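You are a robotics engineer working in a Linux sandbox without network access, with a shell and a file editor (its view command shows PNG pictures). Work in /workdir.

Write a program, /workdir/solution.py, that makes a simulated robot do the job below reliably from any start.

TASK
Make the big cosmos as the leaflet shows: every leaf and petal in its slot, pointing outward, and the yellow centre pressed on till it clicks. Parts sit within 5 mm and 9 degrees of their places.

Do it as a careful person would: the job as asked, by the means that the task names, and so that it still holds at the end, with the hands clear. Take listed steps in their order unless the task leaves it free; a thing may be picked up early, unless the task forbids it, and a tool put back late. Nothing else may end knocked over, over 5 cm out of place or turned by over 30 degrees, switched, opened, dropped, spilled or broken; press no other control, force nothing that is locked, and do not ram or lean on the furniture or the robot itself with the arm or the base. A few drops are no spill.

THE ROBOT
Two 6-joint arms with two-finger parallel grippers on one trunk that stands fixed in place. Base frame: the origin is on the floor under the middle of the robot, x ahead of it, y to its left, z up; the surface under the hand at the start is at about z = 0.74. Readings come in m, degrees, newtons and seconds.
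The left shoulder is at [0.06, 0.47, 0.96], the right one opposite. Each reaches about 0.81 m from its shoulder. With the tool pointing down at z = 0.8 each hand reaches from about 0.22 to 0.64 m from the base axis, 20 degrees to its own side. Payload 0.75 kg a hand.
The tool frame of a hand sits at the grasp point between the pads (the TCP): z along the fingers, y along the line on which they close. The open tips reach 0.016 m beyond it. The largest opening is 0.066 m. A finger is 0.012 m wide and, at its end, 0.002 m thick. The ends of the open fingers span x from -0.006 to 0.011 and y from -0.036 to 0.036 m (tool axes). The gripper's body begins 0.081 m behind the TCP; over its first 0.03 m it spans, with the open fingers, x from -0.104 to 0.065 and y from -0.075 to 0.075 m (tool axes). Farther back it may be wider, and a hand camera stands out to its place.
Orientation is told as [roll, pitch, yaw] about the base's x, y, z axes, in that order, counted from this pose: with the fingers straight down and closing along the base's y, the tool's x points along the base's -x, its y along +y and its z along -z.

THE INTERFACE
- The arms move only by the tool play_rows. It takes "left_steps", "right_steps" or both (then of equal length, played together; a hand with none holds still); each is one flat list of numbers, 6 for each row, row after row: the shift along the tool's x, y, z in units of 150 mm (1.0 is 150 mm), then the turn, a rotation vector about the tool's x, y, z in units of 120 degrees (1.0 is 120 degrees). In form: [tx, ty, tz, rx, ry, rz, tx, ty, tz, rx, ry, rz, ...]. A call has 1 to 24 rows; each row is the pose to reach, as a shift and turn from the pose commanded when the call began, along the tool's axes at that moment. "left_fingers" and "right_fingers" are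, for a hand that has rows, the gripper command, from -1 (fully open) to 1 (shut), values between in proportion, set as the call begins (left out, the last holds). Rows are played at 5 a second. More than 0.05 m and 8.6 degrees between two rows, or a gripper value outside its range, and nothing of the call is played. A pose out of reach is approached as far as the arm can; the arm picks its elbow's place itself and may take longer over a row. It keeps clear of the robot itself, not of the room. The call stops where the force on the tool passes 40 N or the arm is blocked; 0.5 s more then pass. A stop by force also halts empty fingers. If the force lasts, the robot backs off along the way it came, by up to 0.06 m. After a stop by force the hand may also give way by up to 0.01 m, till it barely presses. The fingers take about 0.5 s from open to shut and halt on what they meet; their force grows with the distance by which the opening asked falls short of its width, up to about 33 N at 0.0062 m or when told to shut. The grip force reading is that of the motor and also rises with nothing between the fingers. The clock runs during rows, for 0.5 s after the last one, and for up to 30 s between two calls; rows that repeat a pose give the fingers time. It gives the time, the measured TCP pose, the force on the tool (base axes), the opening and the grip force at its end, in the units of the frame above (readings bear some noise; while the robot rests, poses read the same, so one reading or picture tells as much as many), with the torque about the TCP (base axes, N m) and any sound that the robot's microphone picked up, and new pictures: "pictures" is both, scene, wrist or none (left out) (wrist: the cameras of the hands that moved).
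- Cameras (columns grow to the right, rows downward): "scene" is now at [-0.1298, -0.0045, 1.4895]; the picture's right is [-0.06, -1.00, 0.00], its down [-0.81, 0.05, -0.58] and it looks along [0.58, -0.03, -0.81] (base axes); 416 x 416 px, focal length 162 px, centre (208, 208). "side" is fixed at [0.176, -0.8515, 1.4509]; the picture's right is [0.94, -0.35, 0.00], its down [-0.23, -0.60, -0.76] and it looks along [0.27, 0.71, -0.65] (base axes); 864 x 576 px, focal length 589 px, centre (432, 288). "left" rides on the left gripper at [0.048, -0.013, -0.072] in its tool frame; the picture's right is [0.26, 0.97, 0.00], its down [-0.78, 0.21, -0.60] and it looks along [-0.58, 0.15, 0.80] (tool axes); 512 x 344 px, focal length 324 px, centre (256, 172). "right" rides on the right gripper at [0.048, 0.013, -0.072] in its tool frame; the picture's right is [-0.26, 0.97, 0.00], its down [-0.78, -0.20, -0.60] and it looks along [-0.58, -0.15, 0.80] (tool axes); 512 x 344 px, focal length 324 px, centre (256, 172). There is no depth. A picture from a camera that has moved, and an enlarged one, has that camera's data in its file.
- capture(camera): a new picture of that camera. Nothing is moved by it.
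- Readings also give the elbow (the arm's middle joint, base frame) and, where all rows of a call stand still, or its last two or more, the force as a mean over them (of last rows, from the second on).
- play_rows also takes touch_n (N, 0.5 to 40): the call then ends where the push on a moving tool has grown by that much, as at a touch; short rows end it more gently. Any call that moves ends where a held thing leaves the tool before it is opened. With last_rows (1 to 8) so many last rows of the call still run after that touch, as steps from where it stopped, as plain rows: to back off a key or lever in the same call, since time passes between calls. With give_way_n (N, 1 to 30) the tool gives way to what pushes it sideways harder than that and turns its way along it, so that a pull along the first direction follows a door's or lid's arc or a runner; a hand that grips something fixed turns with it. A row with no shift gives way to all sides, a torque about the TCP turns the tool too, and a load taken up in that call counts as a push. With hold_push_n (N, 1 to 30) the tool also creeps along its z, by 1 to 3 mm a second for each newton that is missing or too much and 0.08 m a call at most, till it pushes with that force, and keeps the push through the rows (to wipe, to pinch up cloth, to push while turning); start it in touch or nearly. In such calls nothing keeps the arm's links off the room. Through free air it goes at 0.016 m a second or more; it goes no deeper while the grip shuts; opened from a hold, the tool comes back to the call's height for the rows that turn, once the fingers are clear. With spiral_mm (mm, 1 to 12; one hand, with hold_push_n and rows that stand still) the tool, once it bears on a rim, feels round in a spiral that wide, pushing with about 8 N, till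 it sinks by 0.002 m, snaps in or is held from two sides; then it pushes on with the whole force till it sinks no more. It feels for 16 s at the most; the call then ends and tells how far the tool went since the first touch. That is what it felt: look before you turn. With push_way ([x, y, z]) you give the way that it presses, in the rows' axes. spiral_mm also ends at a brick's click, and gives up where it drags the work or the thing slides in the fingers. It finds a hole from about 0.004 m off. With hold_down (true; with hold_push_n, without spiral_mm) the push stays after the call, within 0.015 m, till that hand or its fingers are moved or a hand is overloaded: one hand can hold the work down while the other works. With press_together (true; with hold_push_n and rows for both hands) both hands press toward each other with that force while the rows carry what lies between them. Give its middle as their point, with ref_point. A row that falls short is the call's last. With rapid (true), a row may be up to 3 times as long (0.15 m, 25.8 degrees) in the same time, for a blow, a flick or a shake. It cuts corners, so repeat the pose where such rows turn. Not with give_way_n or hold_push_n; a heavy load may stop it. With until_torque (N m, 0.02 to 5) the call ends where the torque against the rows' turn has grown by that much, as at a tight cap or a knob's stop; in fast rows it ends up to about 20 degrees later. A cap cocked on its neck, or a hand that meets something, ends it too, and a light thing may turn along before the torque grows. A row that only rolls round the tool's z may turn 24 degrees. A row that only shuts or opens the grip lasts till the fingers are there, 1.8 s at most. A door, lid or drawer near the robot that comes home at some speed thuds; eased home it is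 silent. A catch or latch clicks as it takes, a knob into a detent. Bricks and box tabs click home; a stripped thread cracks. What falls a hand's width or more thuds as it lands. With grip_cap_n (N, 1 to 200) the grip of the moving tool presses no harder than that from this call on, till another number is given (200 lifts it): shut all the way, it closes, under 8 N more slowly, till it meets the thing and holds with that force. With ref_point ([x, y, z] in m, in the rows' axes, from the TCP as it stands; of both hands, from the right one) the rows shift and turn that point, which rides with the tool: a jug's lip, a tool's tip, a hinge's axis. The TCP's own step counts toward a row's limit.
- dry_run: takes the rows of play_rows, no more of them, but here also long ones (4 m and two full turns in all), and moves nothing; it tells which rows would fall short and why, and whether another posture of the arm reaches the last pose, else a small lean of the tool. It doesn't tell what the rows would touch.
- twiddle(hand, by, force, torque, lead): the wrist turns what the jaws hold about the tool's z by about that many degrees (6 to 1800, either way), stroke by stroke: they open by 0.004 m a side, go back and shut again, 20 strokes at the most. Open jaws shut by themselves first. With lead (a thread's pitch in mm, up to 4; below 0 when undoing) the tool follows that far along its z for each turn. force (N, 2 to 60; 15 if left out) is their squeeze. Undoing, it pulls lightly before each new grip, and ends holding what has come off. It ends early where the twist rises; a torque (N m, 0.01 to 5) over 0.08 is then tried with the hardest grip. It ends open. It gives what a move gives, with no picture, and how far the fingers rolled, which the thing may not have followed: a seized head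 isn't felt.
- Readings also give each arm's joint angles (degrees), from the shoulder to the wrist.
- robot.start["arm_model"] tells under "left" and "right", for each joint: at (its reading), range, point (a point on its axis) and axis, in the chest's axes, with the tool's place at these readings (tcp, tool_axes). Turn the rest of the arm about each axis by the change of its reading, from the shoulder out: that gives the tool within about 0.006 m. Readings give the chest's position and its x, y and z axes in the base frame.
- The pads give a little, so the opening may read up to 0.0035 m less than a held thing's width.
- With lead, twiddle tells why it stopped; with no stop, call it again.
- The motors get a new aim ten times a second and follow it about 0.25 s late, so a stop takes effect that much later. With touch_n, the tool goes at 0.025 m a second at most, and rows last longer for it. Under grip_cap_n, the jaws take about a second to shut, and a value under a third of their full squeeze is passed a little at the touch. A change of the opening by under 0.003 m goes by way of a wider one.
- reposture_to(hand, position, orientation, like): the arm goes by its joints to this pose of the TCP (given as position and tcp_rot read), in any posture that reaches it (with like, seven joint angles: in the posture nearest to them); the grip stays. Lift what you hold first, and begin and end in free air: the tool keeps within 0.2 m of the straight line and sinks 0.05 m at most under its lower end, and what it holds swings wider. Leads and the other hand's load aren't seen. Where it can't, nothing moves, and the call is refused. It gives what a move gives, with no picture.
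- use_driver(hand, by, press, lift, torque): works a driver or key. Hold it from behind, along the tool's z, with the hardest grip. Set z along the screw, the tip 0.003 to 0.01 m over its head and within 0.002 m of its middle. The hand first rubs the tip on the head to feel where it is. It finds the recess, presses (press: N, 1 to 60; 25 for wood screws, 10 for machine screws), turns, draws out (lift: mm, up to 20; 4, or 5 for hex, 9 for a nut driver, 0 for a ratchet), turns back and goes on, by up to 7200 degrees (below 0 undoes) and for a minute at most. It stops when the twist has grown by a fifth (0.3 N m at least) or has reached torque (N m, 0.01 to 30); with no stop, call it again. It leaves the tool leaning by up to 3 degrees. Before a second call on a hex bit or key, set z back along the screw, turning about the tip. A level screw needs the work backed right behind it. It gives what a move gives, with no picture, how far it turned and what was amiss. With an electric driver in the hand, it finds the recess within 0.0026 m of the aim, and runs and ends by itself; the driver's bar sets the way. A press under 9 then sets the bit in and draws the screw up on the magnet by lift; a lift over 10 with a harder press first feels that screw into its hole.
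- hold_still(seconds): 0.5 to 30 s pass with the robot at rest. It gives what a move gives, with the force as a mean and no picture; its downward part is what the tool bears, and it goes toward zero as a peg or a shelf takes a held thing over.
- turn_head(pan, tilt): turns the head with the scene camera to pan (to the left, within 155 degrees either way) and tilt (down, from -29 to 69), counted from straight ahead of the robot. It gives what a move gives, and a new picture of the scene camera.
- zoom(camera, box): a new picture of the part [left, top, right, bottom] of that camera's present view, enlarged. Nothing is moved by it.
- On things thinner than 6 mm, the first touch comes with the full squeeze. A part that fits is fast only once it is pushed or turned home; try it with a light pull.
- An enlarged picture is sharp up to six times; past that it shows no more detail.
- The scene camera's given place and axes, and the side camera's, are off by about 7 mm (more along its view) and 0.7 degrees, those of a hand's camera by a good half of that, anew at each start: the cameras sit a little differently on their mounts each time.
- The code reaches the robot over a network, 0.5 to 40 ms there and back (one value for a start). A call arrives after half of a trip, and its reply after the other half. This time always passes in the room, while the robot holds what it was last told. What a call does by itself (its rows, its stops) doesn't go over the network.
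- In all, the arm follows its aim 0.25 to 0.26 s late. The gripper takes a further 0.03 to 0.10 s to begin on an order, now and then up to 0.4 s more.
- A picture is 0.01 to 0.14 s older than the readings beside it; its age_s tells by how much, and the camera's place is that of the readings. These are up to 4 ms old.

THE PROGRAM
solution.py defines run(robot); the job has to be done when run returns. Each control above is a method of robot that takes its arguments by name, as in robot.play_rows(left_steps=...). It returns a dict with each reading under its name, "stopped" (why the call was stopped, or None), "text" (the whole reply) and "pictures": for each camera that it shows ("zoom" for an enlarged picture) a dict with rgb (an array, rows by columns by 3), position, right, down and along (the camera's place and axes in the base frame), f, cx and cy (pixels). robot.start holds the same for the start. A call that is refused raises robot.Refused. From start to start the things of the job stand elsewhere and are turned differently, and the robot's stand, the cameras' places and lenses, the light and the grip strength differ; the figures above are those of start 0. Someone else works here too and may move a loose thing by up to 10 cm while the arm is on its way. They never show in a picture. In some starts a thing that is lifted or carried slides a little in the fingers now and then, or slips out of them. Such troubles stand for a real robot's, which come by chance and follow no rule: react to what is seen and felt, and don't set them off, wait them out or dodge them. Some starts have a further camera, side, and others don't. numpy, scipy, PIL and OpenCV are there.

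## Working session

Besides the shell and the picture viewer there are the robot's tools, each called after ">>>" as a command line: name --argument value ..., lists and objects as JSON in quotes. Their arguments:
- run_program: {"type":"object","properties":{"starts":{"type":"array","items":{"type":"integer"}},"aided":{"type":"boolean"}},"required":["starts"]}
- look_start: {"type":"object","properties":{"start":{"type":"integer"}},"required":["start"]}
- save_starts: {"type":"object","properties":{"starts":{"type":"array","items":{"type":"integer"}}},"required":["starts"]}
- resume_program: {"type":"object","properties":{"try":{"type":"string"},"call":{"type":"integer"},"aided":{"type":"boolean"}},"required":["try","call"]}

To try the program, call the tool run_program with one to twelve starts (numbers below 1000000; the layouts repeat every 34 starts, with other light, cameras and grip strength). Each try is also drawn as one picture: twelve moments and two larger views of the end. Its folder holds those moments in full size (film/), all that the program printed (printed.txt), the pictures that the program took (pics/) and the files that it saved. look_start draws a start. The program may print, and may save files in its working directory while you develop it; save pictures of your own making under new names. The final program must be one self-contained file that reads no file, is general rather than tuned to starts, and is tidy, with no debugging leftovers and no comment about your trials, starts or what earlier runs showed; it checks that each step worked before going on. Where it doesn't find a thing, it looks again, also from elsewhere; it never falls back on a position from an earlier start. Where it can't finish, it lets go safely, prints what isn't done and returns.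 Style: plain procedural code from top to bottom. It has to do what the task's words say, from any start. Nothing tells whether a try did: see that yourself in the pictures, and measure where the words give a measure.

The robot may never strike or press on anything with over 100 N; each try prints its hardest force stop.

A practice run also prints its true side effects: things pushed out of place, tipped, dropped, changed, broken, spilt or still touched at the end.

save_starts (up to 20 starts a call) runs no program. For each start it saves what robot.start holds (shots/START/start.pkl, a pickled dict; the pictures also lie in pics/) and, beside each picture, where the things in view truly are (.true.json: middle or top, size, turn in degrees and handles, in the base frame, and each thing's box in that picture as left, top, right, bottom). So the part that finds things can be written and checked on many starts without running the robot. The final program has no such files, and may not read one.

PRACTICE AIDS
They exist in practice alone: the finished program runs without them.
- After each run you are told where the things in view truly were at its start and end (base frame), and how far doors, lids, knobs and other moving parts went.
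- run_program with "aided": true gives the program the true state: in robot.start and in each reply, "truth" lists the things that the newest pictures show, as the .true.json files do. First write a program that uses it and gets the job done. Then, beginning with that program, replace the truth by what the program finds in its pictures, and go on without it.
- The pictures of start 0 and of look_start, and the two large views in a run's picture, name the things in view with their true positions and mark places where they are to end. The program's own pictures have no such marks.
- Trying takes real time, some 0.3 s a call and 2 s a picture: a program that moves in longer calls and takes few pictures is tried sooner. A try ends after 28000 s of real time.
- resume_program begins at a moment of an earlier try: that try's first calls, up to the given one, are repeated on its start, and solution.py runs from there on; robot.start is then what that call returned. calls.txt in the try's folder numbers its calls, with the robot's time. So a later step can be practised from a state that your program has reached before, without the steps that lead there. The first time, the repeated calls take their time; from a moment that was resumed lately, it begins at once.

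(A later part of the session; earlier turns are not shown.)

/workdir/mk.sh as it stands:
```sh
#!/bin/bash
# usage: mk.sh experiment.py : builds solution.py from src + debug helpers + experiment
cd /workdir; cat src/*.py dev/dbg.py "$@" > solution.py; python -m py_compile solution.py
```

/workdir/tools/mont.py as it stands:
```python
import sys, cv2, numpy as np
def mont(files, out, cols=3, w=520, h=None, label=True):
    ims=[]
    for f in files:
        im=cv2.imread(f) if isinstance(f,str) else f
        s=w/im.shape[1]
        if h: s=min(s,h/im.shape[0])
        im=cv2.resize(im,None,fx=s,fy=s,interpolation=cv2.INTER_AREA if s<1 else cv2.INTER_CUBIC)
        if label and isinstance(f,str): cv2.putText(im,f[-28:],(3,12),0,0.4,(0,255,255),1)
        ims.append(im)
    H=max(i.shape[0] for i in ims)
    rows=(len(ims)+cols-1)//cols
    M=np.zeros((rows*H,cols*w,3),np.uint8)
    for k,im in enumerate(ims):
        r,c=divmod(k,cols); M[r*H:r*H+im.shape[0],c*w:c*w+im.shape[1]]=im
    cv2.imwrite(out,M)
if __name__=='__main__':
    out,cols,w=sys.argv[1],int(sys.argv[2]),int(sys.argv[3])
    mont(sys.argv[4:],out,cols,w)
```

```bash
cd /workdir; cat src/e_world.py src/f_plan.py
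```

```text
# ---------------------------------------------------------------- a map of the table

CELL, CORNER = 4 * MM, np.array([0.1, -0.92])
CELLS = CORNER + CELL * np.moveaxis(np.mgrid[:220, :460], 0, -1)
BARE, RACK, OTHER, VOID = range(4)


def at_cells(image, points):
    index = np.clip(np.rint((points[..., :2] - CORNER) / CELL).astype(int), 0, np.array(image.shape) - 1)
    return image[index[..., 0], index[..., 1]]


def piled(heights, pieces):
    """The map of heights with these convex pieces added."""
    layer = np.zeros_like(heights)
    for piece in sorted(pieces, key=lambda piece: piece[:, 2].max()):
        corners = np.rint((piece[:, 1::-1] - CORNER[::-1]) / CELL).astype("i4")
        cv2.fillConvexPoly(layer, cv2.convexHull(corners), float(piece[:, 2].max()))
    return np.maximum(heights, layer)


def label_cells(view, before):
    """What stands on each cell, the job's things aside. Hidden cells stay as before, or are like their neighbours."""
    def from_above(image, z, outside):
        return sample(image.astype("f4"), project(view, np.dstack([CELLS, z + 0 * CELLS[..., 0]])), outside) > 0.5

    table = np.maximum(colour(view, "grey") * (1 - colour(view, "small")), colour(view, "cream"))
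    labels = np.argmax([table, colour(view, "wood"), 0.4 + 0 * table], 0)
    nearest = ndimage.distance_transform_edt(view.clear < 0.5, (4, 1), return_distances=False, return_indices=True)
    labels = labels[tuple(nearest)]
    other = from_above(ndimage.uniform_filter((labels == OTHER).astype("f4"), 11) > 0.55, TABLE, 1)
    blobs = ndimage.label(ndimage.binary_dilation(other, iterations=2))[0]
    other |= ndimage.binary_closing(other & (blobs == blobs[-1, 0]) & (CELLS[..., 0] > 0.55), np.ones((25, 25)))
    cells = np.where(from_above(labels == RACK, TABLE, 0) & from_above(labels == RACK, TABLE + RACK_H, 0), RACK, BARE)
    cells[other] = OTHER
    begun = np.cumsum(from_above((labels == BARE) & (view.light > -0.6), TABLE, 0), 0) > 1
    cells[np.arange(len(cells))[:, None] < ndimage.median_filter(begun.argmax(0), 75) - 1] = VOID
    if before is not None:
        seen = from_above(view.clear, TABLE, 1) & from_above(view.clear, TABLE + RACK_H, 1)
        cells = np.where(seen, cells, before)
    return cells


def heights_of(cells):
    """Racks have a known height. Other things may rise like a leaning sign, as high as their shadow allows."""
    row = np.arange(len(cells))[:, None]
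    front = row - np.maximum.accumulate(np.where(cells == OTHER, 0, row))
    back = np.minimum.accumulate(np.where(cells == OTHER, 999, row)[::-1])[::-1] - row
    other = np.minimum(0.01 + CELL * np.minimum(1.9 * front, 1.2 * back), 0.22)
    return (TABLE + np.select([cells == RACK, cells == OTHER], [RACK_H, other])).astype("f4")


# ---------------------------------------------------------------- taking stock

def scene_view(job):
    """The work area from the head, stitched from four enlarged pictures."""
    if job.boxes is None:
        lens = make_view(job.robot.turn_head(pan=0, tilt=50)["pictures"]["scene"], 0)
        top, bottom = project(lens, np.array([[0.9, 0, TABLE], [0.24, 0, TABLE]]))[:, 1].astype(int).tolist()
        lefts = (int(lens.centre[0]) + (bottom - top) * np.arange(-2, 2)).tolist()
        job.boxes = [[left, top, left + bottom - top, bottom] for left in lefts]
    tiles = [job.robot.zoom(camera="scene", box=part)["pictures"]["zoom"] for part in job.boxes]
    strips = [tile["rgb"].astype("f4") + 1 for tile in tiles]
    gains = np.cumprod([1] + [np.median(a[:, -2:] / b[:, :2]) for a, b in zip(strips, strips[1:])])
    rgb = np.hstack([strip * gain / gains[2] for strip, gain in zip(strips, gains)])
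    return make_view({**tiles[0], "rgb": rgb}, tint_of(np.hstack(strips[1:3])[:, strips[0].shape[1] // 2:]))


def upright(stand):
    return shift(*stand[:2, 3], TABLE + STAND_H) @ turn("z", heading(stand))


def stand_pieces(stand, filled):
    return [carry(stand, piece) for piece in (STEM, DISC)] + seated_pieces(stand, filled)


def place_of(part):
    return carry(part.pose, MIDDLE[part.kind][None])[0]


def wanted(job, kind):
    """How many parts of this kind should still lie about."""
    return int((~job.filled[kind]).sum()) - sum(arm.kind == kind for arm in job.arms)


def take_stock(job, view):
    """Find the stand, the loose parts and all else in a view of the whole work area."""
    stand, score = find_stand(view, job.filled)
    if job.stand is not None:
        still, still_score = track_stand(view, job.stand, job.filled)
        stand, score = (still, still_score) if still_score > score - 0.05 else (stand, score)
    if score < 0.5:
        raise Trouble("the stand is not in sight")
    stand = fit_stand([view], stand, job.filled, spread_of(4, 1.5), (2, 1.2, 0.8))[0]
    job.stand = upright(shift(*cast(view, project(view, stand[None, :3, 3]), TABLE + STAND_H)[0] - stand[:3, 3]) @ stand)
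    view, parts = hide(view, stand_pieces(stand, job.filled), 3), []
    for kind in SLOTS:
        found = [Record(kind=kind, pose=T, score=score)
                 for T, score in find_parts(view, kind, wanted(job, kind) + 2, job.tumbled)]
        hidden = [part for part in job.parts
                  if part.kind == kind and in_sight(view, carry(part.pose, INSIDE[kind])).mean() < 0.6]
        parts += best_parts(job, kind, found + hidden)
    view = hide(view, [carry(stand, BASE)] + [piece for p in parts for piece in pieces_at(p.kind, p.pose)], 4)
    job.parts, job.cells = parts, label_cells(view, job.cells)
    job.fixed = heights_of(job.cells)
    for part in parts:
        part.pose = settled(job, part.kind, part.pose, view.T[:3, 3])


def settled(job, kind, T, eye):
    """The pose T slid along the line of sight till the part rests on the table or a rack, or stands in a slot."""
    ray = (T[:3, 3] - eye) / (T[2, 3] - eye[2])
    in_slot = nudged(T, ray * (TABLE + RACK_H - DEPTH - T[2, 3]))
    if kind != "centre" and T[2, 2] > np.cos(12 * DEG) and at_cells(job.cells, in_slot[:3, 3]) == RACK:
        return in_slot
    poses = nudged(T, np.outer(np.arange(-40, 41) * MM, ray))
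    points = carry(poses, BODY[kind])
    floor = TABLE + RACK_H * at_cells(ndimage.binary_erosion(job.cells == RACK, iterations=2), points)
    return poses[((points[..., 2] - floor).min(1) > 0).argmax()]


def best_parts(job, kind, candidates):
    """The likeliest of these, without doubles and without what a closer look has shown to be something else."""
    chosen = []
    for part in sorted(candidates, key=lambda part: -part.score):
        taken = [place_of(other) for other in chosen + job.ghosts if other.kind == kind]
        if part.score > 0.33 and all(norm(place - place_of(part)) > 0.022 for place in taken):
            chosen.append(part)
    return chosen[:max(wanted(job, kind), 0)]


# ---------------------------------------------------------------- ways to hold a part

def grip_pose(lean, x, z, flipped=0):
    """The tool with its fingertips at (x, 0, z) of a part, leaning toward the part's x. Degrees and mm."""
    return (shift(np.asarray(x) * MM, 0, np.asarray(z) * MM) @ turn("y", np.asarray(lean) * DEG)
            @ turn("z", np.pi * np.asarray(flipped)) @ DOWN @ shift(*-PAD))


def grips_for(kind):
    """Tool poses in the part's frame, with the opening to come with and a cost for the less sure ones."""
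    if kind == "centre":
        about, lean = grid(np.arange(0, 360, 30), (30, 15, 0, -15, -27, -35, -43, -52))
        poses = turn("z", about * DEG) @ grip_pose(lean, -4 * np.sin(lean * DEG), 4)
        return Record(poses=poses, opening=np.full(len(poses), 0.056), cost=abs(lean) / 300)
    lean, flipped = grid((14, 0, -14, -24, -34, -48, -62, -78, -95, -115, -140, -165, -190, -215, -235, -250), (0, 1))
    x = np.interp(lean, (-250, -180, -90, -60, -35, -12), (-3, 0, 3.5, 1, -1.5, -2.5))
    z = np.interp(lean, (-250, -180, -90, -35), (10, 16, 18, 20))
    poses = grip_pose(lean, x, z, flipped)
    opening, cost = np.where(lean > -10, 0.04, 0.026), 0.25 * (lean > -10) + 0.1 * (lean < -40) + 0.1 * flipped
    if kind == "leaf":
        poses = np.concatenate([poses, grip_pose((5, 12, 20), 33, 37, 1)])
        opening, cost = np.r_[opening, [0.056] * 3], np.r_[cost, [0] * 3]
    return Record(poses=poses, opening=opening, cost=cost)


GRIPS = {kind: grips_for(kind) for kind in SLOTS}


def fit_to_insert(kind, G):
    """Whether a part can be put into its slot with the tool at G in the part's frame."""
    x, y, z = np.moveaxis((G @ shift(*PAD))[..., :3, 3], -1, 0) / MM
    lean = np.arctan2(-G[..., 0, 2], -G[..., 2, 2]) / DEG
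    if kind == "centre":
        return (G[..., 2, 2] < -np.cos(36 * DEG)) & (z > -1) & (z < 10)
    if kind == "leaf":
        return (G[..., 1, 1] < -0.97) & (lean > -3) & (lean < 30) & (x > 22)
    return (G[..., 1, 1] > 0.97) & (lean > -43) & (lean < -5) & (z > DEPTH / MM + 1.5) & (z < 27) & (abs(x + 2) < 6)


# ---------------------------------------------------------------- what the arms can take

def ground_of(job, stand=None, filled=None, without=None):
    """Heights of all on the table, fine and widened; the stand counts only if its pose is given."""
    pieces = [piece for part in job.parts if part is not without for piece in pieces_at(part.kind, part.pose)]
    if stand is not None:
        pieces += [carry(stand, BASE)] + stand_pieces(stand, job.filled if filled is None else filled)
    fine = piled(job.fixed, pieces)
    return Record(fine=fine, wide=cv2.dilate(fine, cv2.getStructuringElement(cv2.MORPH_ELLIPSE, (7, 7))))


def clearance(heights, points):
    return (points[..., 2] - at_cells(heights, points)).min(-1)


def strain(arm, ground, T, opening=0.026, reach=0.595):
    """How hard each of these tool poses is to take, from 0 up; infinite where it can't be."""
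    shape, T = T.shape[:-2], T.reshape(-1, 4, 4)
    opening = np.broadcast_to(opening, shape).reshape(-1, 1, 1)
    length = norm(wrist_of(arm, T))
    cost = np.full(len(T), np.inf)
    ok = np.flatnonzero((length < reach) & (length > 0.27) & (T[:, 2, 2] < -0.3))
    ok = ok[reachable(arm, T[ok])]
    for ok in np.array_split(ok, len(ok) // 5000 + 1):
        tips = mirrored(FINGERTIP) + np.repeat([[0, 0.5, 0], [0, -0.5, 0]], len(FINGERTIP), 0) * opening[ok]
        room = np.minimum(clearance(ground.fine, carry(T[ok], tips)) + 8 * MM,
                          clearance(ground.wide, carry(T[ok], HAND)) - 3 * MM)
        cost[ok] = np.where(room > 0, 0.4 * np.clip(1 - room / 0.012, 0, 1) + 0.15 * (1 + T[ok, 2, 2])
                            + 0.3 * np.clip(1 - (reach - length[ok]) / 0.045, 0, 1) ** 2, np.inf)
    return cost.reshape(shape)


def insert_strain(arm, ground, kind, seats, grips):
    """The strain for each seat and each grip."""
    cost = strain(arm, ground, seats[..., None, :, :] @ shift(0, 0, 0.012) @ grips, reach=0.588)
    free = clearance(ground.fine, carry(seats, BODY[kind])) > 3 * MM
    return np.where(fit_to_insert(kind, grips) & free[..., None], cost, np.inf)


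def viewing_pose(job, arm, point, like, distance):
    """A tool pose, turned much like the given one, from which the hand's camera has a free view of the point."""
    about, lean, off = grid(np.arange(0, 360, 15), (-35, -20, -5, 10, 25), (20, 28, 38))
    poses = turn("z", about * DEG) @ turn("y", lean * DEG) @ DOWN
    rays = (poses @ turn("y", -off * DEG))[:, :3, 2]
    poses[:, :3, 3] = point - distance * rays - poses[:, :3, :3] @ arm.mount[:3, 3]
    ground = ground_of(job, job.stand)
    sight = clearance(ground.wide, point - rays[:, None] * np.linspace(0.07, distance, 15)[:, None])
    costs = (strain(arm, ground, raised(poses, -0.015), 0.066) + 1.5 * rays[:, 2] + 2 * (sight < 0)
             + 0.2 * norm(joints_for(arm, poses)[:, 3:] - joints_for(arm, like)[3:]) + abs(off - 28) / 100)
    if np.isfinite(costs.min()):
        return poses[costs.argmin()]
    if distance > 0.5:
        raise Trouble("there is no place to look from")
    return viewing_pose(job, arm, point, like, distance + 0.05)


# ---------------------------------------------------------------- places to set a part down

def free_spots(job, kind, ground):
    """Poses in which a part can lie safely on the table or a rack, clear of all else."""
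    x, y, yaw = grid(np.arange(0.3, 0.66, 0.025), np.arange(-0.5, 0.5, 0.025),
                     np.arange(0, 360, 360 if kind == "centre" else 30) * DEG)
    poses = shift(x, y) @ turn("z", yaw)
    level = np.select([ndimage.binary_erosion(job.cells == label, iterations=4) for label in (BARE, RACK)],
                      [TABLE, TABLE + RACK_H], np.nan)
    level[ndimage.binary_dilation(job.cells == VOID, iterations=10)] = np.nan
    span = 0.0 if kind == "centre" else norm(RIMS[kind][-1])
    near, far = (at_cells(level, (poses @ shift(along))[:, :3, 3]) for along in (0, span))
    ok = np.isfinite(near + far) & (far >= near)
    tilt = LYING[kind] - np.arcsin((far - near)[ok] / (span or 1))
    poses = shift(0, 0, near[ok] + HALF_X * np.sin(tilt)) @ poses[ok] @ turn("y", tilt)
    loose = np.where(ground.wide > cv2.dilate(job.fixed, np.ones((7, 7))) + MM, ground.wide, 0)
    points = carry(poses, BODY[kind])
    return poses[(clearance(ground.fine, points) > -5 * MM) & (clearance(loose, points) > 0.2)]


def release_poses(kind, spots):
    """For each spot the poses to let a part go in, and their costs. It may tip over its blade's end to lie down."""
    if kind == "centre":
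        return spots[:, None], np.zeros(1)
    more = np.array([0, 20 * DEG, 72 * DEG - LYING[kind], 82 * DEG - LYING[kind]])
    tip = shift(*RIMS[kind][-1])
    return spots[:, None] @ tip @ turn("y", more) @ inv(tip), np.array([0, 0.2, 0.5, 0.7])


def routes(job, kind, stand, filled, ground):
    """What it takes to get a part into the stand: for each arm and grip, and from each free spot.

    stand and filled tell how things will be by then, ground how they are now. Setting a part down costs 1.
    """
    grips, later = GRIPS[kind], ground_of(job, stand, filled)
    spots = free_spots(job, kind, later)
    spots = spots[~in_the_way(ndimage.minimum_filter(swept(job, stand), 7), carry(spots, BODY[kind]))]
    releases, risks = release_poses(kind, spots)
    seats = stand @ SEATS[kind][~job.filled[kind]]
    direct = np.array([insert_strain(arm, ground_of(job), kind, seats, grips.poses).min(0) for arm in job.arms])
    if kind != phase_of(job):
        direct = np.minimum(direct, np.where(fit_to_insert(kind, grips.poses), 1.2, np.inf))
    take = np.array([strain(arm, later, spots[:, None] @ grips.poses, grips.opening) + grips.cost
                     for arm in job.arms])
    put = np.array([(strain(arm, ground, releases[:, :, None] @ grips.poses) + risks[:, None]).min(1)
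                    for arm in job.arms])
    onward = direct
    for _ in range(2):
        value = (take + onward[:, None]).min((0, 2))
        aside = 1 + (put + value[:, None]).min(1, initial=np.inf)
        onward = np.minimum(direct, aside)
    return Record(direct=direct, aside=aside, spots=spots, value=value)


def choose_spot(job, arm, route):
    """Where to let go of the held part so that it is easiest to go on with."""
    releases, risks = release_poses(arm.kind, route.spots)
    G = inv(arm.held)
    if arm.kind == "centre":
        releases, risks = releases @ turn("z", np.arange(0, 360, 30) * DEG), 0
    costs = strain(arm, ground_of(job, job.stand), releases @ G) + risks + np.minimum(route.value, 9)[:, None]
    if not np.isfinite(costs).any():
        raise Trouble("there is no room to set the part down")
    spot, way = np.unravel_index(costs.argmin(), costs.shape)
    return releases[spot, way], route.spots[spot]


def choose_seat(job, arm):
    """The slot for the held part: of those within easy reach the hardest, and none over a part still to be taken."""
    kind, G = arm.kind, inv(arm.held)
    index = np.flatnonzero(~job.filled[kind])
    spins = turn("z", np.arange(0, 360, 15 if kind == "centre" else 360) * DEG)
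    seats = (job.stand @ SEATS[kind][index])[:, None] @ spins
    costs = insert_strain(arm, ground_of(job), kind, seats, G[None])[..., 0]
    if kind != "centre":
        grips = GRIPS[kind].poses[fit_to_insert(kind, GRIPS[kind].poses)]
        ways = sum(np.isfinite(insert_strain(other, ground_of(job), kind, seats, grips)).sum(-1) for other in job.arms)
        costs += 0.12 * ways + 0.3 * job.misses[kind][index, None]
        for part in job.parts:
            costs += 0.5 * (norm((seats @ shift(0.06))[..., :2, 3] - part.pose[:2, 3]) < 0.12)
    if not np.isfinite(costs).any():
        return None
    slot, spin = np.unravel_index(costs.argmin(), costs.shape)
    return index[slot], spins[spin]


# ---------------------------------------------------------------- which part next, and how

def pick_options(job, part, ground):
    """Tool poses in the part's frame for each grip, square to it or askew, and each arm's cost for them."""
    grips = GRIPS[part.kind]
    if part.kind == "centre":
        yaw = roll = np.zeros(1)
    elif part.pose[2, 2] > np.cos(10 * DEG):
        yaw, roll = grid((0, -8, 8), (0,))
    else:
        yaw, roll = grid((0, -12, 12, -25, 25, -40, 40), (0, -10, 10, -20, 20, -32, 32))
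    tips = (part.pose @ grips.poses @ shift(*PAD))[:, :3, 3]
    about = shift(*tips.T) @ turn("z", heading(part.pose))
    poses = (about @ (turn("z", yaw * DEG) @ turn("x", roll * DEG))[:, None] @ inv(about)) @ part.pose @ grips.poses
    opening = np.minimum(grips.opening + 0.3 * MM * (abs(yaw) + abs(roll))[:, None], 0.066)
    askew = (abs(yaw) + 1.5 * abs(roll))[:, None]
    cost = grips.cost + askew / 70 + np.where((grips.opening > 0.05) & (askew > 16), np.inf, 0)
    costs = np.array([strain(arm, ground, poses, opening) + cost for arm in job.arms])
    return inv(part.pose) @ poses, opening, costs


def choose_pick(job, parts, onward):
    """The best way to take one of these parts, where onward(kind) tells what each arm and grip costs thereafter."""
    picks = []
    for part in parts:
        poses, opening, costs = pick_options(job, part, ground_of(job, job.stand, without=part))
        costs = costs + onward(part.kind)[:, None] + failures(job, part)[:, None] + 1 - part.score
        side, askew, grip = np.unravel_index(costs.argmin(), costs.shape)
        picks.append(Record(part=part, arm=job.arms[side], grip=grip, pose=poses[askew, grip],
                            opening=opening[askew, grip], cost=costs.min()))
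    return min((pick for pick in picks if np.isfinite(pick.cost)), key=lambda pick: pick.cost, default=None)


def failures(job, part):
    """A cost for each arm and grip that has already failed on this part."""
    costs = np.zeros((2, len(GRIPS[part.kind].cost)))
    for pick in job.failed:
        if pick.part.kind == part.kind and norm(place_of(pick.part) - place_of(part)) < 0.03:
            costs += 0.3
            costs[int(pick.arm.side < 0), pick.grip] += 0.5
    return costs


def phase_of(job):
    return next((kind for kind in SLOTS if not job.filled[kind].all()), None)


def with_crown(job):
    """The slots that will be filled while the present kind of part is being taken."""
    return {kind: filled | (kind == "large" == phase_of(job)) for kind, filled in job.filled.items()}


def hemmed_in(job, part, stand):
    """Whether a part can't be taken with ease once the stand is there and has its large petals."""
    if phase_of(job) == "leaf" or norm(part.pose[:2, 3] - stand[:2, 3]) > 0.3:
        return False
    now, later = (pick_options(job, part, ground)[2].min() for ground in
                  (ground_of(job, without=part), ground_of(job, stand, with_crown(job), part)))
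    return later > max(now + 0.3, 0.8)


# ---------------------------------------------------------------- where the stand is best worked on

def stand_points(filled):
    return np.vstack([rings((82, -121), count=24)] + [carry(SEATS[kind][filled[kind]], BODY[kind][8::2]).reshape(-1, 3)
                                                      for kind in ("leaf", "large")]) - [0, 0, 3 * MM]


def slide_path(start, goals, count=12):
    """The stand's poses along a straight way to each of these goals."""
    yaw = (heading(goals) - heading(start) + np.pi) % (2 * np.pi) - np.pi
    along = np.linspace(0, 1, count + 1)[1:]
    way = (goals - start)[..., None, :2, 3] * along[:, None]
    return shift(way[..., 0], way[..., 1]) @ start @ turn("z", yaw[..., None] * along)


def swept(job, goal):
    """For each cell, how high a thing may be there if the stand is to slide to the goal."""
    ceiling = np.full_like(job.fixed, 9)
    if goal is not job.stand:
        path = slide_path(job.stand, goal, 20)
        leaves = (path[:, None] @ SEATS["leaf"][job.filled["leaf"]]).reshape(-1, 4, 4)
        ceiling[piled(0 * job.fixed, carry(leaves, BODY["leaf"])) > 0] = TABLE + 0.04
        ceiling[piled(0 * job.fixed, carry(path, rings((84, 0)))) > 0] = 0
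    return ceiling


def in_the_way(ceiling, points):
    return (points[..., 2] > at_cells(ceiling, points)).any(-1)


def stand_grips(job, goal):
    """The best arm and tool pose, in the stand's frame, for sliding it by its boss to the goal."""
    about, lean = grid(np.arange(0, 360, 10), (30, 15, 0, -12, -25, -35, -45, -55))
    grips = turn("z", about * DEG) @ grip_pose(lean, -4 * np.sin(lean * DEG), 5)
    alone = piled(np.zeros_like(job.fixed), seated_pieces(job.stand, job.filled))
    fits = clearance(alone, carry(job.stand @ grips, np.vstack([HAND, mirrored(FINGERTIP + [0, 0.013, 0])]))) > 0
    poses = np.concatenate([job.stand[None], slide_path(job.stand, goal)])[:, None] @ grips
    ground = ground_of(job)
    costs = np.array([np.where(fits & (abs(np.diff(joints_for(arm, poses), axis=0)) < 1).all((0, 2)),
                               strain(arm, ground, poses).max(0), np.inf) for arm in job.arms])
    side, grip = np.unravel_index(costs.argmin(), costs.shape)
    return (job.arms[side], grips[grip]) if np.isfinite(costs.min()) else None


def goal_costs(job, goals, stuck):
    """For each place of the stand, about how many extra moves the rest of the job would take from there."""
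    now, ground = phase_of(job), ground_of(job)
    points = carry(slide_path(job.stand, goals), stand_points(job.filled))
    costs = np.zeros(len(goals))
    for part, is_stuck in zip(job.parts, stuck):
        shape = cv2.dilate(piled(0 * job.fixed, pieces_at(part.kind, part.pose)), np.ones((3, 3)))
        blocks = (clearance(shape, points).min(1) < 0) & (norm(goals - job.stand).sum(-1) > 0)
        distance = norm(goals[:, :2, 3] - part.pose[:2, 3])
        if is_stuck:
            costs += 8 * blocks + (6 if part.kind == now else 2) * np.clip((0.24 - distance) / 0.1, 0, 1)
        else:
            costs += blocks | (distance < (0.11 if now == "leaf" or part.kind == "large" else 0.18))
    for kind in SLOTS:
        if not job.filled[kind].all():
            cost = phase_cost(job, kind, goals, ground)
            costs += cost if kind == now else 0.5 * np.minimum(cost, 1.5)
    return costs


def choose_goal(job, must_move):
    """Where to slide the stand for the parts now due; None if it may as well stay."""
    stuck = [np.isinf(pick_options(job, part, ground_of(job, job.stand, without=part))[2].min()) for part in job.parts]
    goals, costs = job.stand[None], goal_costs(job, job.stand[None], stuck) + 9 * must_move
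    around = nudged(job.stand, [-0.09, 0, 0])
    for count, spread in ((3000, spread_of((170, 150, 0), (0, 0, 180))), (400, spread_of((20, 20, 0), (0, 0, 25)))):
        tries = nudged(around, RANDOM.uniform(-spread, spread, (count, 6)))
        room = clearance(np.where(job.cells == VOID, TABLE + 0.01, job.fixed - 5 * MM),
                         carry(slide_path(job.stand, tries), stand_points(job.filled)))
        tries = tries[room[:, 1:].min(1) > 0]
        effort = 0.7 + 2 * norm((tries - job.stand)[:, :2, 3]) + 0.1 * norm((tries - job.stand)[:, :2, 0])
        goals, costs = np.concatenate([goals, tries]), np.r_[costs, effort + goal_costs(job, tries, stuck)]
        best = next(k for k in costs.argsort() if k == 0 or stand_grips(job, goals[k]))
        around = goals[best]
    return goals[best] if best else None


def phase_cost(job, kind, goals, ground):
    """For each place of the stand, about how many extra moves the parts of this kind would take."""
    grips = GRIPS[kind].poses[fit_to_insert(kind, GRIPS[kind].poses)][::5 if kind == "centre" else 1]
    seats = goals[:, None] @ SEATS[kind][~job.filled[kind]]
    costs = np.array([insert_strain(arm, ground, kind, seats, grips) for arm in job.arms])
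    parts = [part for part in job.parts if part.kind == kind]
    near = np.array([[norm(part.pose[:2, 3] - arm.shoulder[:2]) < 0.64 for arm in job.arms] for part in parts])
    near = near.reshape(-1, 2)
    only, slots = (near & ~near[:, ::-1]).sum(0), (costs.min(-1) < 0.3).sum(-1)
    return (np.maximum(only[:, None] - slots, 0).sum(0) + np.minimum(costs.min((0, 3)), 2.5).sum(-1)
            + 0.3 * np.minimum(costs.min(0), 0.6).mean(-1).sum(-1))


# ---------------------------------------------------------------- the next step

def route_for(job, kind):
    stand = job.stand if job.goal is None else job.goal
    return routes(job, kind, stand, with_crown(job), ground_of(job, job.stand))


def next_pick(job):
    """The part to take next: first those in the way, then those that are due. None if the stand is to be moved."""
    def onward(kind):
        if kind not in known:
            route = route_for(job, kind)
            due = kind == phase_of(job) and job.goal is None
            known[kind] = np.minimum(route.direct, route.aside) if due else route.aside
        return known[kind]

    known, kind = {}, phase_of(job)
    if job.goal is None and job.placed_for != kind:
        job.goal = choose_goal(job, False)
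        job.placed_for = kind if job.goal is None else None
    stand = job.stand if job.goal is None else job.goal
    ceiling = swept(job, stand)
    blocking = [part for part in job.parts if in_the_way(ceiling, carry(part.pose, BODY[part.kind]))]
    pick = choose_pick(job, blocking + [part for part in job.parts if hemmed_in(job, part, stand)], onward)
    if pick is None and blocking:
        job.goal = None
        raise Trouble("a part blocks the stand's way")
    if pick is None and job.goal is None:
        pick = choose_pick(job, [part for part in job.parts if part.kind == kind], onward)
        if pick is None:
            job.goal = choose_goal(job, True)
            raise Trouble(f"no {kind} part can be taken as things stand")
    return pick
```

```bash
cd /workdir; cat src/g_act.py src/h_run.py; cat dev/trace.py dev/dbg.py
```

```text
# ---------------------------------------------------------------- looking with a hand's camera

OPEN = 0.066
GAIN = np.array([0.8, 0.8, 0.5, 0.8, 0.8, 0.8])
SIDEWAYS = np.array([0.6, 0.6, 0, 0.6, 0.6, 0.6])


def use(job, arm):
    """Get the other arm out of this one's way."""
    for other in job.arms:
        if other is not arm:
            park(other)


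def height_near(job, point):
    """How high the hand must pass within its own length of the point."""
    return ground_of(job, job.stand).fine[norm(CELLS - point[:2]) < 0.2].max() + 0.03


def see_part(job, arm, part):
    """Find a part anew near where it is thought to be. Gives its pose as this arm reckons."""
    view = look(arm)
    view = hide(view, stand_pieces(nudged(job.stand, arm.offset), job.filled), 4)
    place = place_of(part) + arm.offset
    found = find_parts(view, part.kind, 2, job.tumbled, place, 0.04)
    found = [(T, score - 6 * norm(carry(T, MIDDLE[part.kind][None])[0, :2] - place[:2])) for T, score in found
             if score > 0.45]
    if not found:
        job.ghosts += [part] * (part.score < 0.6)
        raise Trouble(f"the {part.kind} part is not where it was seen")
    return max(found, key=lambda t: t[1])[0]


def follow_part(arm, kind, T, mm, degrees):
    """The pose of a part that is near the pose T."""
    T, met = fit_part([look(arm)], kind, T, spread_of(mm, degrees), (1.3 * mm, mm, 2, 1.2, 0.8, 0.6), T[2, 2] < 0.985)
    if met < 0.25:
        raise Trouble(f"the {kind} part was lost from sight")
    return T


def see_held(arm, view, loosely=False):
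    """Mend the pose of the held part from a view. Gives the share of its edges that were met."""
    kind, T = arm.kind, view.tool @ arm.held
    fits = [fit_part([view], kind, T, spread_of(1, 2), (2, 1.2, 0.8, 0.5, 0.4))]
    if loosely or fits[0][1] < 0.6:
        pad = view.tool @ shift(*PAD)
        near = polish(lambda poses: part_score(view, kind, poses @ inv(pad) @ T), pad, spread_of(2, 6), 8, 300)[0]
        fits += [fit_part([view], kind, start, spread_of(3, 5), (4, 3, 2, 1.2, 0.8, 0.5, 0.4))
                 for start in (T, near @ inv(pad) @ T)]
    T, met = max(fits, key=lambda t: t[1])
    arm.held = inv(view.tool) @ T
    return met


def see_stand(job, arm, views, loosely=False):
    """Mend the stand's pose as this arm reckons it. The stand is upright, so any lean that it shows is the tool's."""
    tool, stand = views[0].tool, arm.stand
    if arm.kind:
        views = [hide(view, pieces_at(arm.kind, tool @ arm.held), int(view.f / 130)) for view in views]
    if loosely:
        stand, score = track_stand(views[0], stand, job.filled)
        stand, met = fit_stand(views, stand, job.filled, spread_of(5, 3), (3, 2, 1.2, 0.8, 0.5))
        if score < 0.5 or met < 0.45:
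            raise Trouble("the stand is not where it was seen")
    else:
        stand, met = fit_stand(views, stand, job.filled, spread_of(2, 0.7), (3, 2, 1.2, 0.8, 0.5))
    lean = np.r_[0, 0, 0, np.cross(stand[:3, 2], UP)]
    arm.twist, arm.sag = arm.twist + lean, arm.sag - lean
    arm.stand = nudged(tool, lean) @ inv(tool) @ stand
    return met


def stand_guess(job, arm):
    if arm.stand is None:
        arm.stand = nudged(job.stand, arm.offset)
    return arm.stand


# ---------------------------------------------------------------- taking and setting down

def close_in(arm, T):
    """Bring the tool the last millimetres to T, as near as it gets."""
    glide(arm, drawn_back(T, 0.005), GAIN)
    for _ in range(3):
        if norm(glide(arm, T, GAIN)[:3]) < 1.3 * MM:
            break


def squared(kind, held):
    """How a part lies in the hand once the pads have centred it and turned it square."""
    if kind != "centre":
        across = held[:3, 1] * np.sign(held[1, 1])
        held = nudged(shift(*PAD), np.r_[0, 0, 0, np.cross(across, [0, 1, 0])]) @ shift(*-PAD) @ held
    return nudged(held, [0, -carry(held, MIDDLE[kind][None] * [0, 0, 0.5])[0, 1], 0])


def take(job, pick):
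    """Look at a part and pick it up, unless it turns out to lie otherwise than the grip was chosen for."""
    arm, part, kind = pick.arm, pick.part, pick.part.kind
    use(job, arm)
    view_from = viewing_pose(job, arm, place_of(part), part.pose @ pick.pose, 0.2)
    travel(arm, nudged(view_from, arm.offset), opening=OPEN)
    T = see_part(job, arm, part)
    if kind == "centre":
        T = shift(*T[:3, 3]) @ shift(*-part.pose[:3, 3]) @ part.pose
    if norm(gap(part.pose, T)[3:]) > 14 * DEG and part.score < 1.1:
        seen = Record(kind=kind, pose=T)
        part.pose, part.score = nudged(T, place_of(part) - place_of(seen)), 1.1
        return
    job.failed.append(pick)
    travel(arm, drawn_back(T @ pick.pose, 0.035), height_near(job, place_of(part)))
    T = follow_part(arm, kind, T, 5, 3)
    glide(arm, drawn_back(T @ pick.pose, 0.016), GAIN, opening=max(pick.opening, 0.04))
    T = follow_part(arm, kind, T, 3, 2)
    arm.offset += 0.5 * (np.clip(place_of(Record(kind=kind, pose=T)) - place_of(part), -0.025, 0.025) - arm.offset)
    glide(arm, drawn_back(T @ pick.pose, 0.01), GAIN, opening=pick.opening)
    close_in(arm, T @ pick.pose)
    held = squared(kind, inv(reading(arm)) @ T)
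    if grip(arm, 0) < 0.004:
        raise Trouble(f"the fingers missed the {kind} part")
    arm.kind, arm.held = kind, held
    job.parts = [other for other in job.parts if other is not part]
    glide(arm, raised(reading(arm), 0.045), stride=0.012)
    if see_held(arm, look(arm), loosely=True) < 0.3 or opening_of(arm) < 0.004:
        raise Trouble(f"the {kind} part is not in the hand as it should be")
    job.failed.pop()


def let_go(arm, opening, distance):
    kind, arm.kind = arm.kind, None
    grip(arm, opening)
    glide(arm, drawn_back(reading(arm), distance), stride=0.02)
    return kind


def set_down(job, arm):
    """Lay the held part on a free spot."""
    release, spot = choose_spot(job, arm, route_for(job, arm.kind))
    T = nudged(release, arm.offset) @ inv(arm.held)
    travel(arm, raised(T, 0.025))
    glide(arm, raised(T, 0.008), GAIN)
    glide(arm, T, stride=0.005)
    tipped = norm(gap(release, spot)[3:]) > 25 * DEG and arm.kind != "centre"
    kind = let_go(arm, OPEN if tipped else min(opening_of(arm) + 0.02, OPEN), 0.045)
    job.parts.append(Record(kind=kind, pose=spot, score=0.9))
    job.stale |= tipped


def slide_stand(job):
    """Take the stand by its boss, ease its weight and slide it to the goal."""
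    goal, job.goal, job.stale = job.goal, None, True
    choice = stand_grips(job, goal)
    if choice is None:
        raise Trouble("the stand can't be slid there")
    arm, G = choice
    use(job, arm)
    travel(arm, nudged(viewing_pose(job, arm, job.stand[:3, 3], job.stand @ G, 0.17), arm.offset), opening=0.04)
    stand_guess(job, arm)
    see_stand(job, arm, [look(arm)], loosely=True)
    travel(arm, drawn_back(arm.stand @ G, 0.04), TABLE + STAND_H + 0.05, opening=0.028)
    see_stand(job, arm, [look(arm)], loosely=True)
    glide(arm, drawn_back(arm.stand @ G, 0.018), GAIN)
    close_in(arm, arm.stand @ G)
    if abs(grip(arm, 0) - 2 * BOSS_R) > 0.003:
        raise Trouble("the fingers missed the stand's boss")
    path = nudged(slide_path(job.stand, goal, 24), gap(job.stand, arm.stand)) @ G
    for other in job.arms:
        other.stand = None
    glide(arm, raised(path[0], 0.018), stride=0.005)
    play(arm, [nudged(raised(T, 0.018), arm.sag) for T in path])
    glide(arm, raised(path[-1], -0.003), stride=0.004)
    glide(arm, raised(reading(arm), -0.001))
    job.stand = goal
    let_go(arm, 0.028, 0.04)


# ---------------------------------------------------------------- putting a part into its slot

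FIRST_LOOK = {"leaf": (0.02, 0, 0.125), "large": (-0.055, 0, 0.05), "small": (-0.035, 0, 0.05), "centre": (0, 0, 0.06)}
NUDGES = np.array([(0, 0), (0, 0), (1.6, 0), (-1.6, 0), (0, 1.6), (0, -1.6)]) * MM


def holding(arm, slot, x, y, z):
    """The tool pose that holds the part square to the slot, at that place from its mouth."""
    return arm.stand @ slot @ shift(x, y, z) @ inv(arm.held)


def tab_at(arm, slot):
    return (inv(arm.stand @ slot) @ reading(arm) @ arm.held)[:3, 3]


def see_both(job, arm, loosely=False, zoom_on=None):
    """Look at the held part and the stand; closely too, if a point is given."""
    views = [look(arm)] + ([] if zoom_on is None else [look(arm, zoom_on, 0.03)])
    if see_held(arm, views[-1 if arm.kind != "leaf" else 0]) < 0.3 or opening_of(arm) < 0.004:
        raise Trouble(f"the {arm.kind} part has left the hand")
    see_stand(job, arm, views, loosely)


def see_from_both_sides(job, arm, slot, height):
    """Find a slot that the held part hides from above. Errors of the two looks cancel."""
    across, stands = (inv(slot) @ inv(arm.stand) @ holding(arm, slot, 0, 0, 0))[:2, 1], []
    for side in (1, -1):
        glide(arm, holding(arm, slot, *(0.036 * side * across + [0.012 * (arm.kind == "leaf"), 0]), height), GAIN)
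        see_both(job, arm)
        stands.append(arm.stand)
    arm.stand = nudged(stands[0], gap(*stands) / 2)


def push_in(arm, slot, nudge):
    """Lower the tab into the slot till it bears on something. Gives how deep it is."""
    for height in np.arange(4, -DEPTH / MM - 9, -4.5) * MM:
        glide(arm, holding(arm, slot, *nudge, height), GAIN if height > 0 else SIDEWAYS)
        if tab_at(arm, slot)[2] > height + 0.005 or tab_at(arm, slot)[2] < -DEPTH - 0.002:
            break
    return -tab_at(arm, slot)[2]


def insert(job, arm, index, spin):
    """Put the held part into its slot, let go, and see that it sits."""
    kind, slot = arm.kind, SLOTS[arm.kind][index] @ spin
    job.misses[kind][index] += 1
    stand_guess(job, arm)
    travel(arm, holding(arm, slot, *FIRST_LOOK[kind]))
    see_both(job, arm, loosely=True)
    if not fit_to_insert(kind, inv(arm.held)):
        return
    if kind == "centre":
        return press_on(job, arm, slot)
    if kind == "leaf":
        glide(arm, holding(arm, slot, 0.012, 0, 0.03), GAIN)
        see_from_both_sides(job, arm, slot, 0.024)
    else:
        glide(arm, holding(arm, slot, 0, 0, 0.042), GAIN)
    for nudge in NUDGES:
        glide(arm, holding(arm, slot, 0, 0, 0.018), GAIN)
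        glide(arm, holding(arm, slot, 0, 0, 0.009), GAIN)
        if kind != "leaf":
            see_both(job, arm, zoom_on=(arm.stand @ slot)[:3, 3] + [0, 0, 0.012])
        push_in(arm, slot, nudge)
        see_held(arm, look(arm))
        if tab_at(arm, slot)[2] < -DEPTH + 0.004:
            break
        glide(arm, raised(reading(arm), 0.018))
        if not fit_to_insert(kind, inv(arm.held)):
            return
    else:
        glide(arm, holding(arm, slot, 0, 0, 0.04))
        return set_down(job, arm)
    glide(arm, raised(reading(arm), -0.001))
    let_go(arm, opening_of(arm) + 0.009, 0.04)
    job.filled[kind][index] = True
    error = seat_error(job, arm, kind, index)
    if norm(error[:3]) > 0.0045 or norm(error[3:]) > 8.5 * DEG:
        raise Trouble(f"the {kind} part does not sit well")


def seat_error(job, arm, kind, index):
    """How far a part that was let go is from its place."""
    grip(arm, OPEN)
    view = look(arm)
    see_stand(job, arm, [view])
    seat = inv(reading(arm)) @ arm.stand @ SEATS[kind][index]
    T, met = fit_part([view], kind, view.tool @ seat, spread_of(3, 5), (4, 3, 2, 1.2, 0.8, 0.6), False)
    return gap(np.eye(4), inv(view.tool @ seat) @ T) + (met < 0.35)


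def press_on(job, arm, slot):
    """Set the centre on its peg and press till it clicks."""
    glide(arm, holding(arm, slot, 0, 0, 0.03), GAIN)
    see_from_both_sides(job, arm, slot, 0.02)
    for height in (0.016, 0.008, 0.003):
        glide(arm, holding(arm, slot, 0, 0, height), GAIN)
    down = reading(arm)[:3, :3].T @ -UP
    arm.reply = arm.robot.play_rows(**{arm.name + "_steps": [0.0] * 60}, hold_push_n=25, spiral_mm=5,
                                    push_way=down.tolist())
    print(arm.reply["text"], tab_at(arm, slot))
    arm.aim = nudged(reading(arm), arm.sag)
    let_go(arm, opening_of(arm) + 0.01, 0.04)
    job.filled["centre"][0] = True


# ---------------------------------------------------------------- the job

def survey(job):
    for arm in job.arms:
        park(arm)
    before = job.stand
    take_stock(job, scene_view(job))
    job.stale = False
    if before is None or norm(gap(before, job.stand) * [1, 1, 1, 0.15, 0.15, 0.15]) > 0.015:
        job.placed_for = job.goal = None
        for arm in job.arms:
            arm.stand = None


def recover(job):
    """After any trouble: drop what is not truly held, get the hands up, and look at everything anew."""
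    job.stale = True
    for arm in job.arms:
        if arm.kind and opening_of(arm) < 0.004:
            arm.kind, job.tumbled = None, True
        if not arm.parked:
            if not arm.kind:
                grip(arm, min(opening_of(arm) + 0.015, OPEN))
            glide(arm, drawn_back(reading(arm), 0.03))


def step(job):
    arm = next((arm for arm in job.arms if arm.kind), None)
    if arm:
        seat = choose_seat(job, arm) if arm.kind == phase_of(job) and job.goal is None else None
        return insert(job, arm, *seat) if seat else set_down(job, arm)
    pick = next_pick(job)
    return take(job, pick) if pick else slide_stand(job)


def run(robot):
    job = Record(robot=robot, arms=[make_arm(robot, name) for name in ("left", "right")], boxes=None, cells=None,
                 stand=None, goal=None, placed_for=None, parts=[], ghosts=[], failed=[], stale=True, tumbled=False,
                 filled={kind: np.zeros(len(slots), bool) for kind, slots in SLOTS.items()},
                 misses={kind: np.zeros(len(slots)) for kind, slots in SLOTS.items()})
    troubles = 0
    for _ in range(160):
        try:
            if job.stale:
                survey(job)
            if phase_of(job) is None or troubles > 8:
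                break
            step(job)
        except Trouble as trouble:
            print(trouble)
            troubles += 1
            recover(job)
    for arm in job.arms:
        park(arm)


# ---- development tracing (not part of the final program)
import traceback
_T0 = time.time(); _OUT = open("dev.txt", "w"); _JOB = []; _LAST = []
def say(*a, end="\n"): print(*a, file=_OUT, end=end, flush=True)
def _simt(): return max(a.reply["time_s"] for a in _JOB[0].arms) if _JOB else 0
def snap(tag, view, sets):
    LOG.append(dict(tag=tag, jpg=cv2.imencode(".jpg", np.clip(view.rgb[..., ::-1], 0, 255).astype("u1"), [1, 88])[1],
                    px=[project(view, P).astype("f2") for P in sets], T=view.T, f=view.f, centre=view.centre, tool=view.tool,
                    raw=getattr(view, "name", None), clear=np.packbits(view.clear > .5)))
    LOG[-1]["clear"] = None
    return f"#{len(LOG) - 1}"
def _wrap(name, after=None, before=None):
    f = globals()[name]
    def g(*a, **k):
        c = before(*a, **k) if before else None
        r = f(*a, **k)
        if after: after(r, c, *a, **k)
        return r
    globals()[name] = g
_MET = {}
_wrap("look", lambda r, c, *a: _LAST.append(r) or _LAST.__delitem__(slice(0, -2)))
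_wrap("fit_part", lambda r, c, *a, **k: _MET.update(part=r[1], P=r[0], kind=a[1]))
_wrap("fit_stand", lambda r, c, *a, **k: _MET.update(stand=r[1], S=r[0]))
_wrap("track_stand", lambda r, c, *a, **k: _MET.update(track=r[1]))
_wrap("find_parts", lambda r, c, *a, **k: _MET.update(found=[round(s, 2) for _, s in r]))
def _head(text):
    say(f"\n[{time.time() - _T0:.0f}s/{_simt():.0f}] {text}", end=" ")
def _stock(r, c, job, view):
    _JOB[:] = [job]
    _head("SURVEY " + snap("survey", view, [carry(job.stand, stand_edges(job.filled, (inv(job.stand) @ view.T)[:3, 3])[0])] + [outline(view, p.kind, p.pose) for p in job.parts]))
    say("stand", (job.stand[:2, 3] / MM).round(), round(heading(job.stand) / DEG), " ".join(f"{p.kind[:2]}{p.score:.2f}" for p in job.parts), end="")
    LOG[-1]["job"] = pickle.dumps({k: v for k, v in vars(job).items() if k not in ("robot", "arms", "failed", "fixed")})
_wrap("take_stock", _stock)
def _g(G): return f"{np.degrees(np.arctan2(-G[0, 2], -G[2, 2])):.0f}{'f' if G[1, 1] < 0 else ''}{(G @ shift(*PAD))[:3, 3] / MM}"
_wrap("take", before=lambda job, p: _head(f"TAKE {p.arm.name} {p.part.kind} {(p.part.pose[:2, 3] / MM).round()} tilt{np.degrees(np.arccos(p.part.pose[2, 2])):.0f} grip {_g(GRIPS[p.part.kind].poses[p.grip])} askew{norm(gap(p.pose, GRIPS[p.part.kind].poses[p.grip])[3:]) / DEG:.0f} cost{p.cost:.2f} w{norm(wrist_of(p.arm, p.part.pose @ p.pose)):.3f}"))
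_wrap("see_part", lambda r, c, job, arm, part: say("see", snap("see", _LAST[-1], [outline(_LAST[-1], part.kind, r)]), _MET["found"], show(gap(nudged(part.pose, arm.offset) @ HEAD, r @ HEAD)).round(), end=" "))
_wrap("follow_part", lambda r, c, arm, kind, T, *a: say("fol", snap("follow", _LAST[-1], [outline(_LAST[-1], kind, r)]), round(_MET["part"], 2), show(gap(T @ HEAD, r @ HEAD)).round(), end=" "))
_wrap("close_in", lambda r, c, arm, T: say("at", show(gap(reading(arm), T))[:3], end=" "))
_wrap("grip", lambda r, c, arm, o: o == 0 and say(f"shut{r / MM:.1f}", end=" "))
_wrap("see_held", lambda r, c, arm, view, loosely=False: say("held", snap("held", view, [outline(view, arm.kind, view.tool @ arm.held)]), round(r, 2), _g(inv(arm.held)) if loosely else "", "d", show(gap(c, arm.held))[:3], end=" "), lambda arm, *a, **k: arm.held)
def _stand(r, c, job, arm, views, loosely=False):
    for v in views: n = snap("stand", v, [carry(_MET["S"], stand_edges(job.filled, (inv(_MET["S"]) @ v.T)[:3, 3])[0])] + ([outline(v, arm.kind, v.tool @ arm.held)] if arm.kind else []))
    say("stand", n, round(r, 2), f"tr{_MET['track']:.2f}" if loosely else "", show(gap(c, arm.stand))[[0, 1, 2, 5]], end=" ")
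_wrap("see_stand", _stand, lambda job, arm, *a, **k: arm.stand)
_wrap("set_down", lambda r, c, job, arm: say((job.parts[-1].pose[:3, 3] / MM).round(), round(heading(job.parts[-1].pose) / DEG), end=""), lambda job, arm: _head("SET DOWN"))
_wrap("slide_stand", before=lambda job: _head(f"SLIDE to {(job.goal[:2, 3] / MM).round()} {heading(job.goal) / DEG:.0f}"))
_wrap("insert", before=lambda job, arm, i, spin: _head(f"INSERT {arm.kind} {i} w{norm(wrist_of(arm, job.stand @ SEATS[arm.kind][i] @ spin @ inv(arm.held))):.3f}"))
_wrap("push_in", lambda r, c, arm, slot, n: say("\n    push", tab_at(arm, slot) / MM, end=" "))
_wrap("seat_error", lambda r, c, job, arm, kind, i: say("SEAT", snap("seat", _LAST[-1], [outline(_LAST[-1], kind, _MET["P"])]), round(_MET["part"], 2), show(r), end=""))
def _trouble(self, *a):
    Exception.__init__(self, *a)
    say("\n  !!", *a, _MET.get("found"), {k: round(v, 2) for k, v in _MET.items() if k in ("part", "stand", "track")}, snap("trouble", _LAST[-1], []) if _LAST else "", end="")
Trouble.__init__ = _trouble
_run = run
def run(robot):
    try: _run(robot)
    except BaseException: say(traceback.format_exc()); raise
    finally: _head("END"); save()


import pickle, time
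np.set_printoptions(precision=1, suppress=True, linewidth=170)
LOG = []
KIND = {"large petal": "large", "small petal": "small", "crepe leaf": "leaf"}
def show(step): return np.r_[step[:3] / MM, step[3:] / DEG].round(1)
def true_pose(t):
    if t["name"] == "flower stand": return shift(t["centre"][0], t["centre"][1], TABLE + STAND_H) @ turn("z", t["yaw"] * DEG)
    return shift(*t["centre"]) @ turn("z", t["yaw"] * DEG) @ turn("y", t["tilt"] * DEG) @ shift(-(t["size"][0] / 2 - HALF_X), 0, -t["size"][2] / 2)
def save(name="log.pkl"): pickle.dump(LOG, open(name, "wb"))
def paint(view, sets, k=1.5):
    im = cv2.resize(np.clip(view.rgb[..., ::-1], 0, 255).astype("u1"), None, fx=k, fy=k, interpolation=cv2.INTER_CUBIC)
    for P, c in zip(sets, [(255, 0, 0), (0, 255, 255), (0, 0, 255), (0, 255, 0), (255, 255, 0)] * 19):
        for u in np.clip(project(view, P) * k, -9999, 9999): cv2.circle(im, (int(u[0]), int(u[1])), 1, c, -1)
    return im
def outline(view, kind, T): return carry(T, part_edges(kind, (inv(T) @ view.T)[:3, 3])[0])
```

```bash
cd /workdir; ./mk.sh dev/trace.py; cat tools/sl.py; ls runs | tail -5
```

```text
import sys,pickle,cv2,numpy as np,glob
sys.path.insert(0,'/workdir/tools')
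from mont import mont
# usage: sl.py run selection(tags, numbers or a:b) cols width [x]
L=pickle.load(open(glob.glob(f'/workdir/runs/{sys.argv[1]}*/log.pkl')[0],'rb')); sel=sys.argv[2].split(','); ims=[]
for i,e in enumerate(L):
    if any((':' in s and int(s.split(':')[0])<=i<int(s.split(':')[1])) or s==e['tag'] or s==str(i) for s in sel):
        im=cv2.imdecode(e['jpg'],1); k=int(sys.argv[4])/im.shape[1]; im=cv2.resize(im,None,fx=k,fy=k,interpolation=cv2.INTER_CUBIC)
        if len(sys.argv)<6:
            for P,c in zip(e['px'],[(255,0,0),(0,255,255),(0,0,255),(0,255,0),(255,255,0)]*9):
                for u in np.clip(np.nan_to_num(P.astype('f4'))*k,-9999,9999): cv2.circle(im,(int(u[0]),int(u[1])),1,c,-1)
        cv2.putText(im,f"{i} {e['tag']}",(4,18),0,.6,(0,255,255),2); ims.append(im)
mont(ims,'/workdir/tmp/a.png',int(sys.argv[3]),int(sys.argv[4]))
013_start2
013_start5
013_start6
013_start7
013_start9
```

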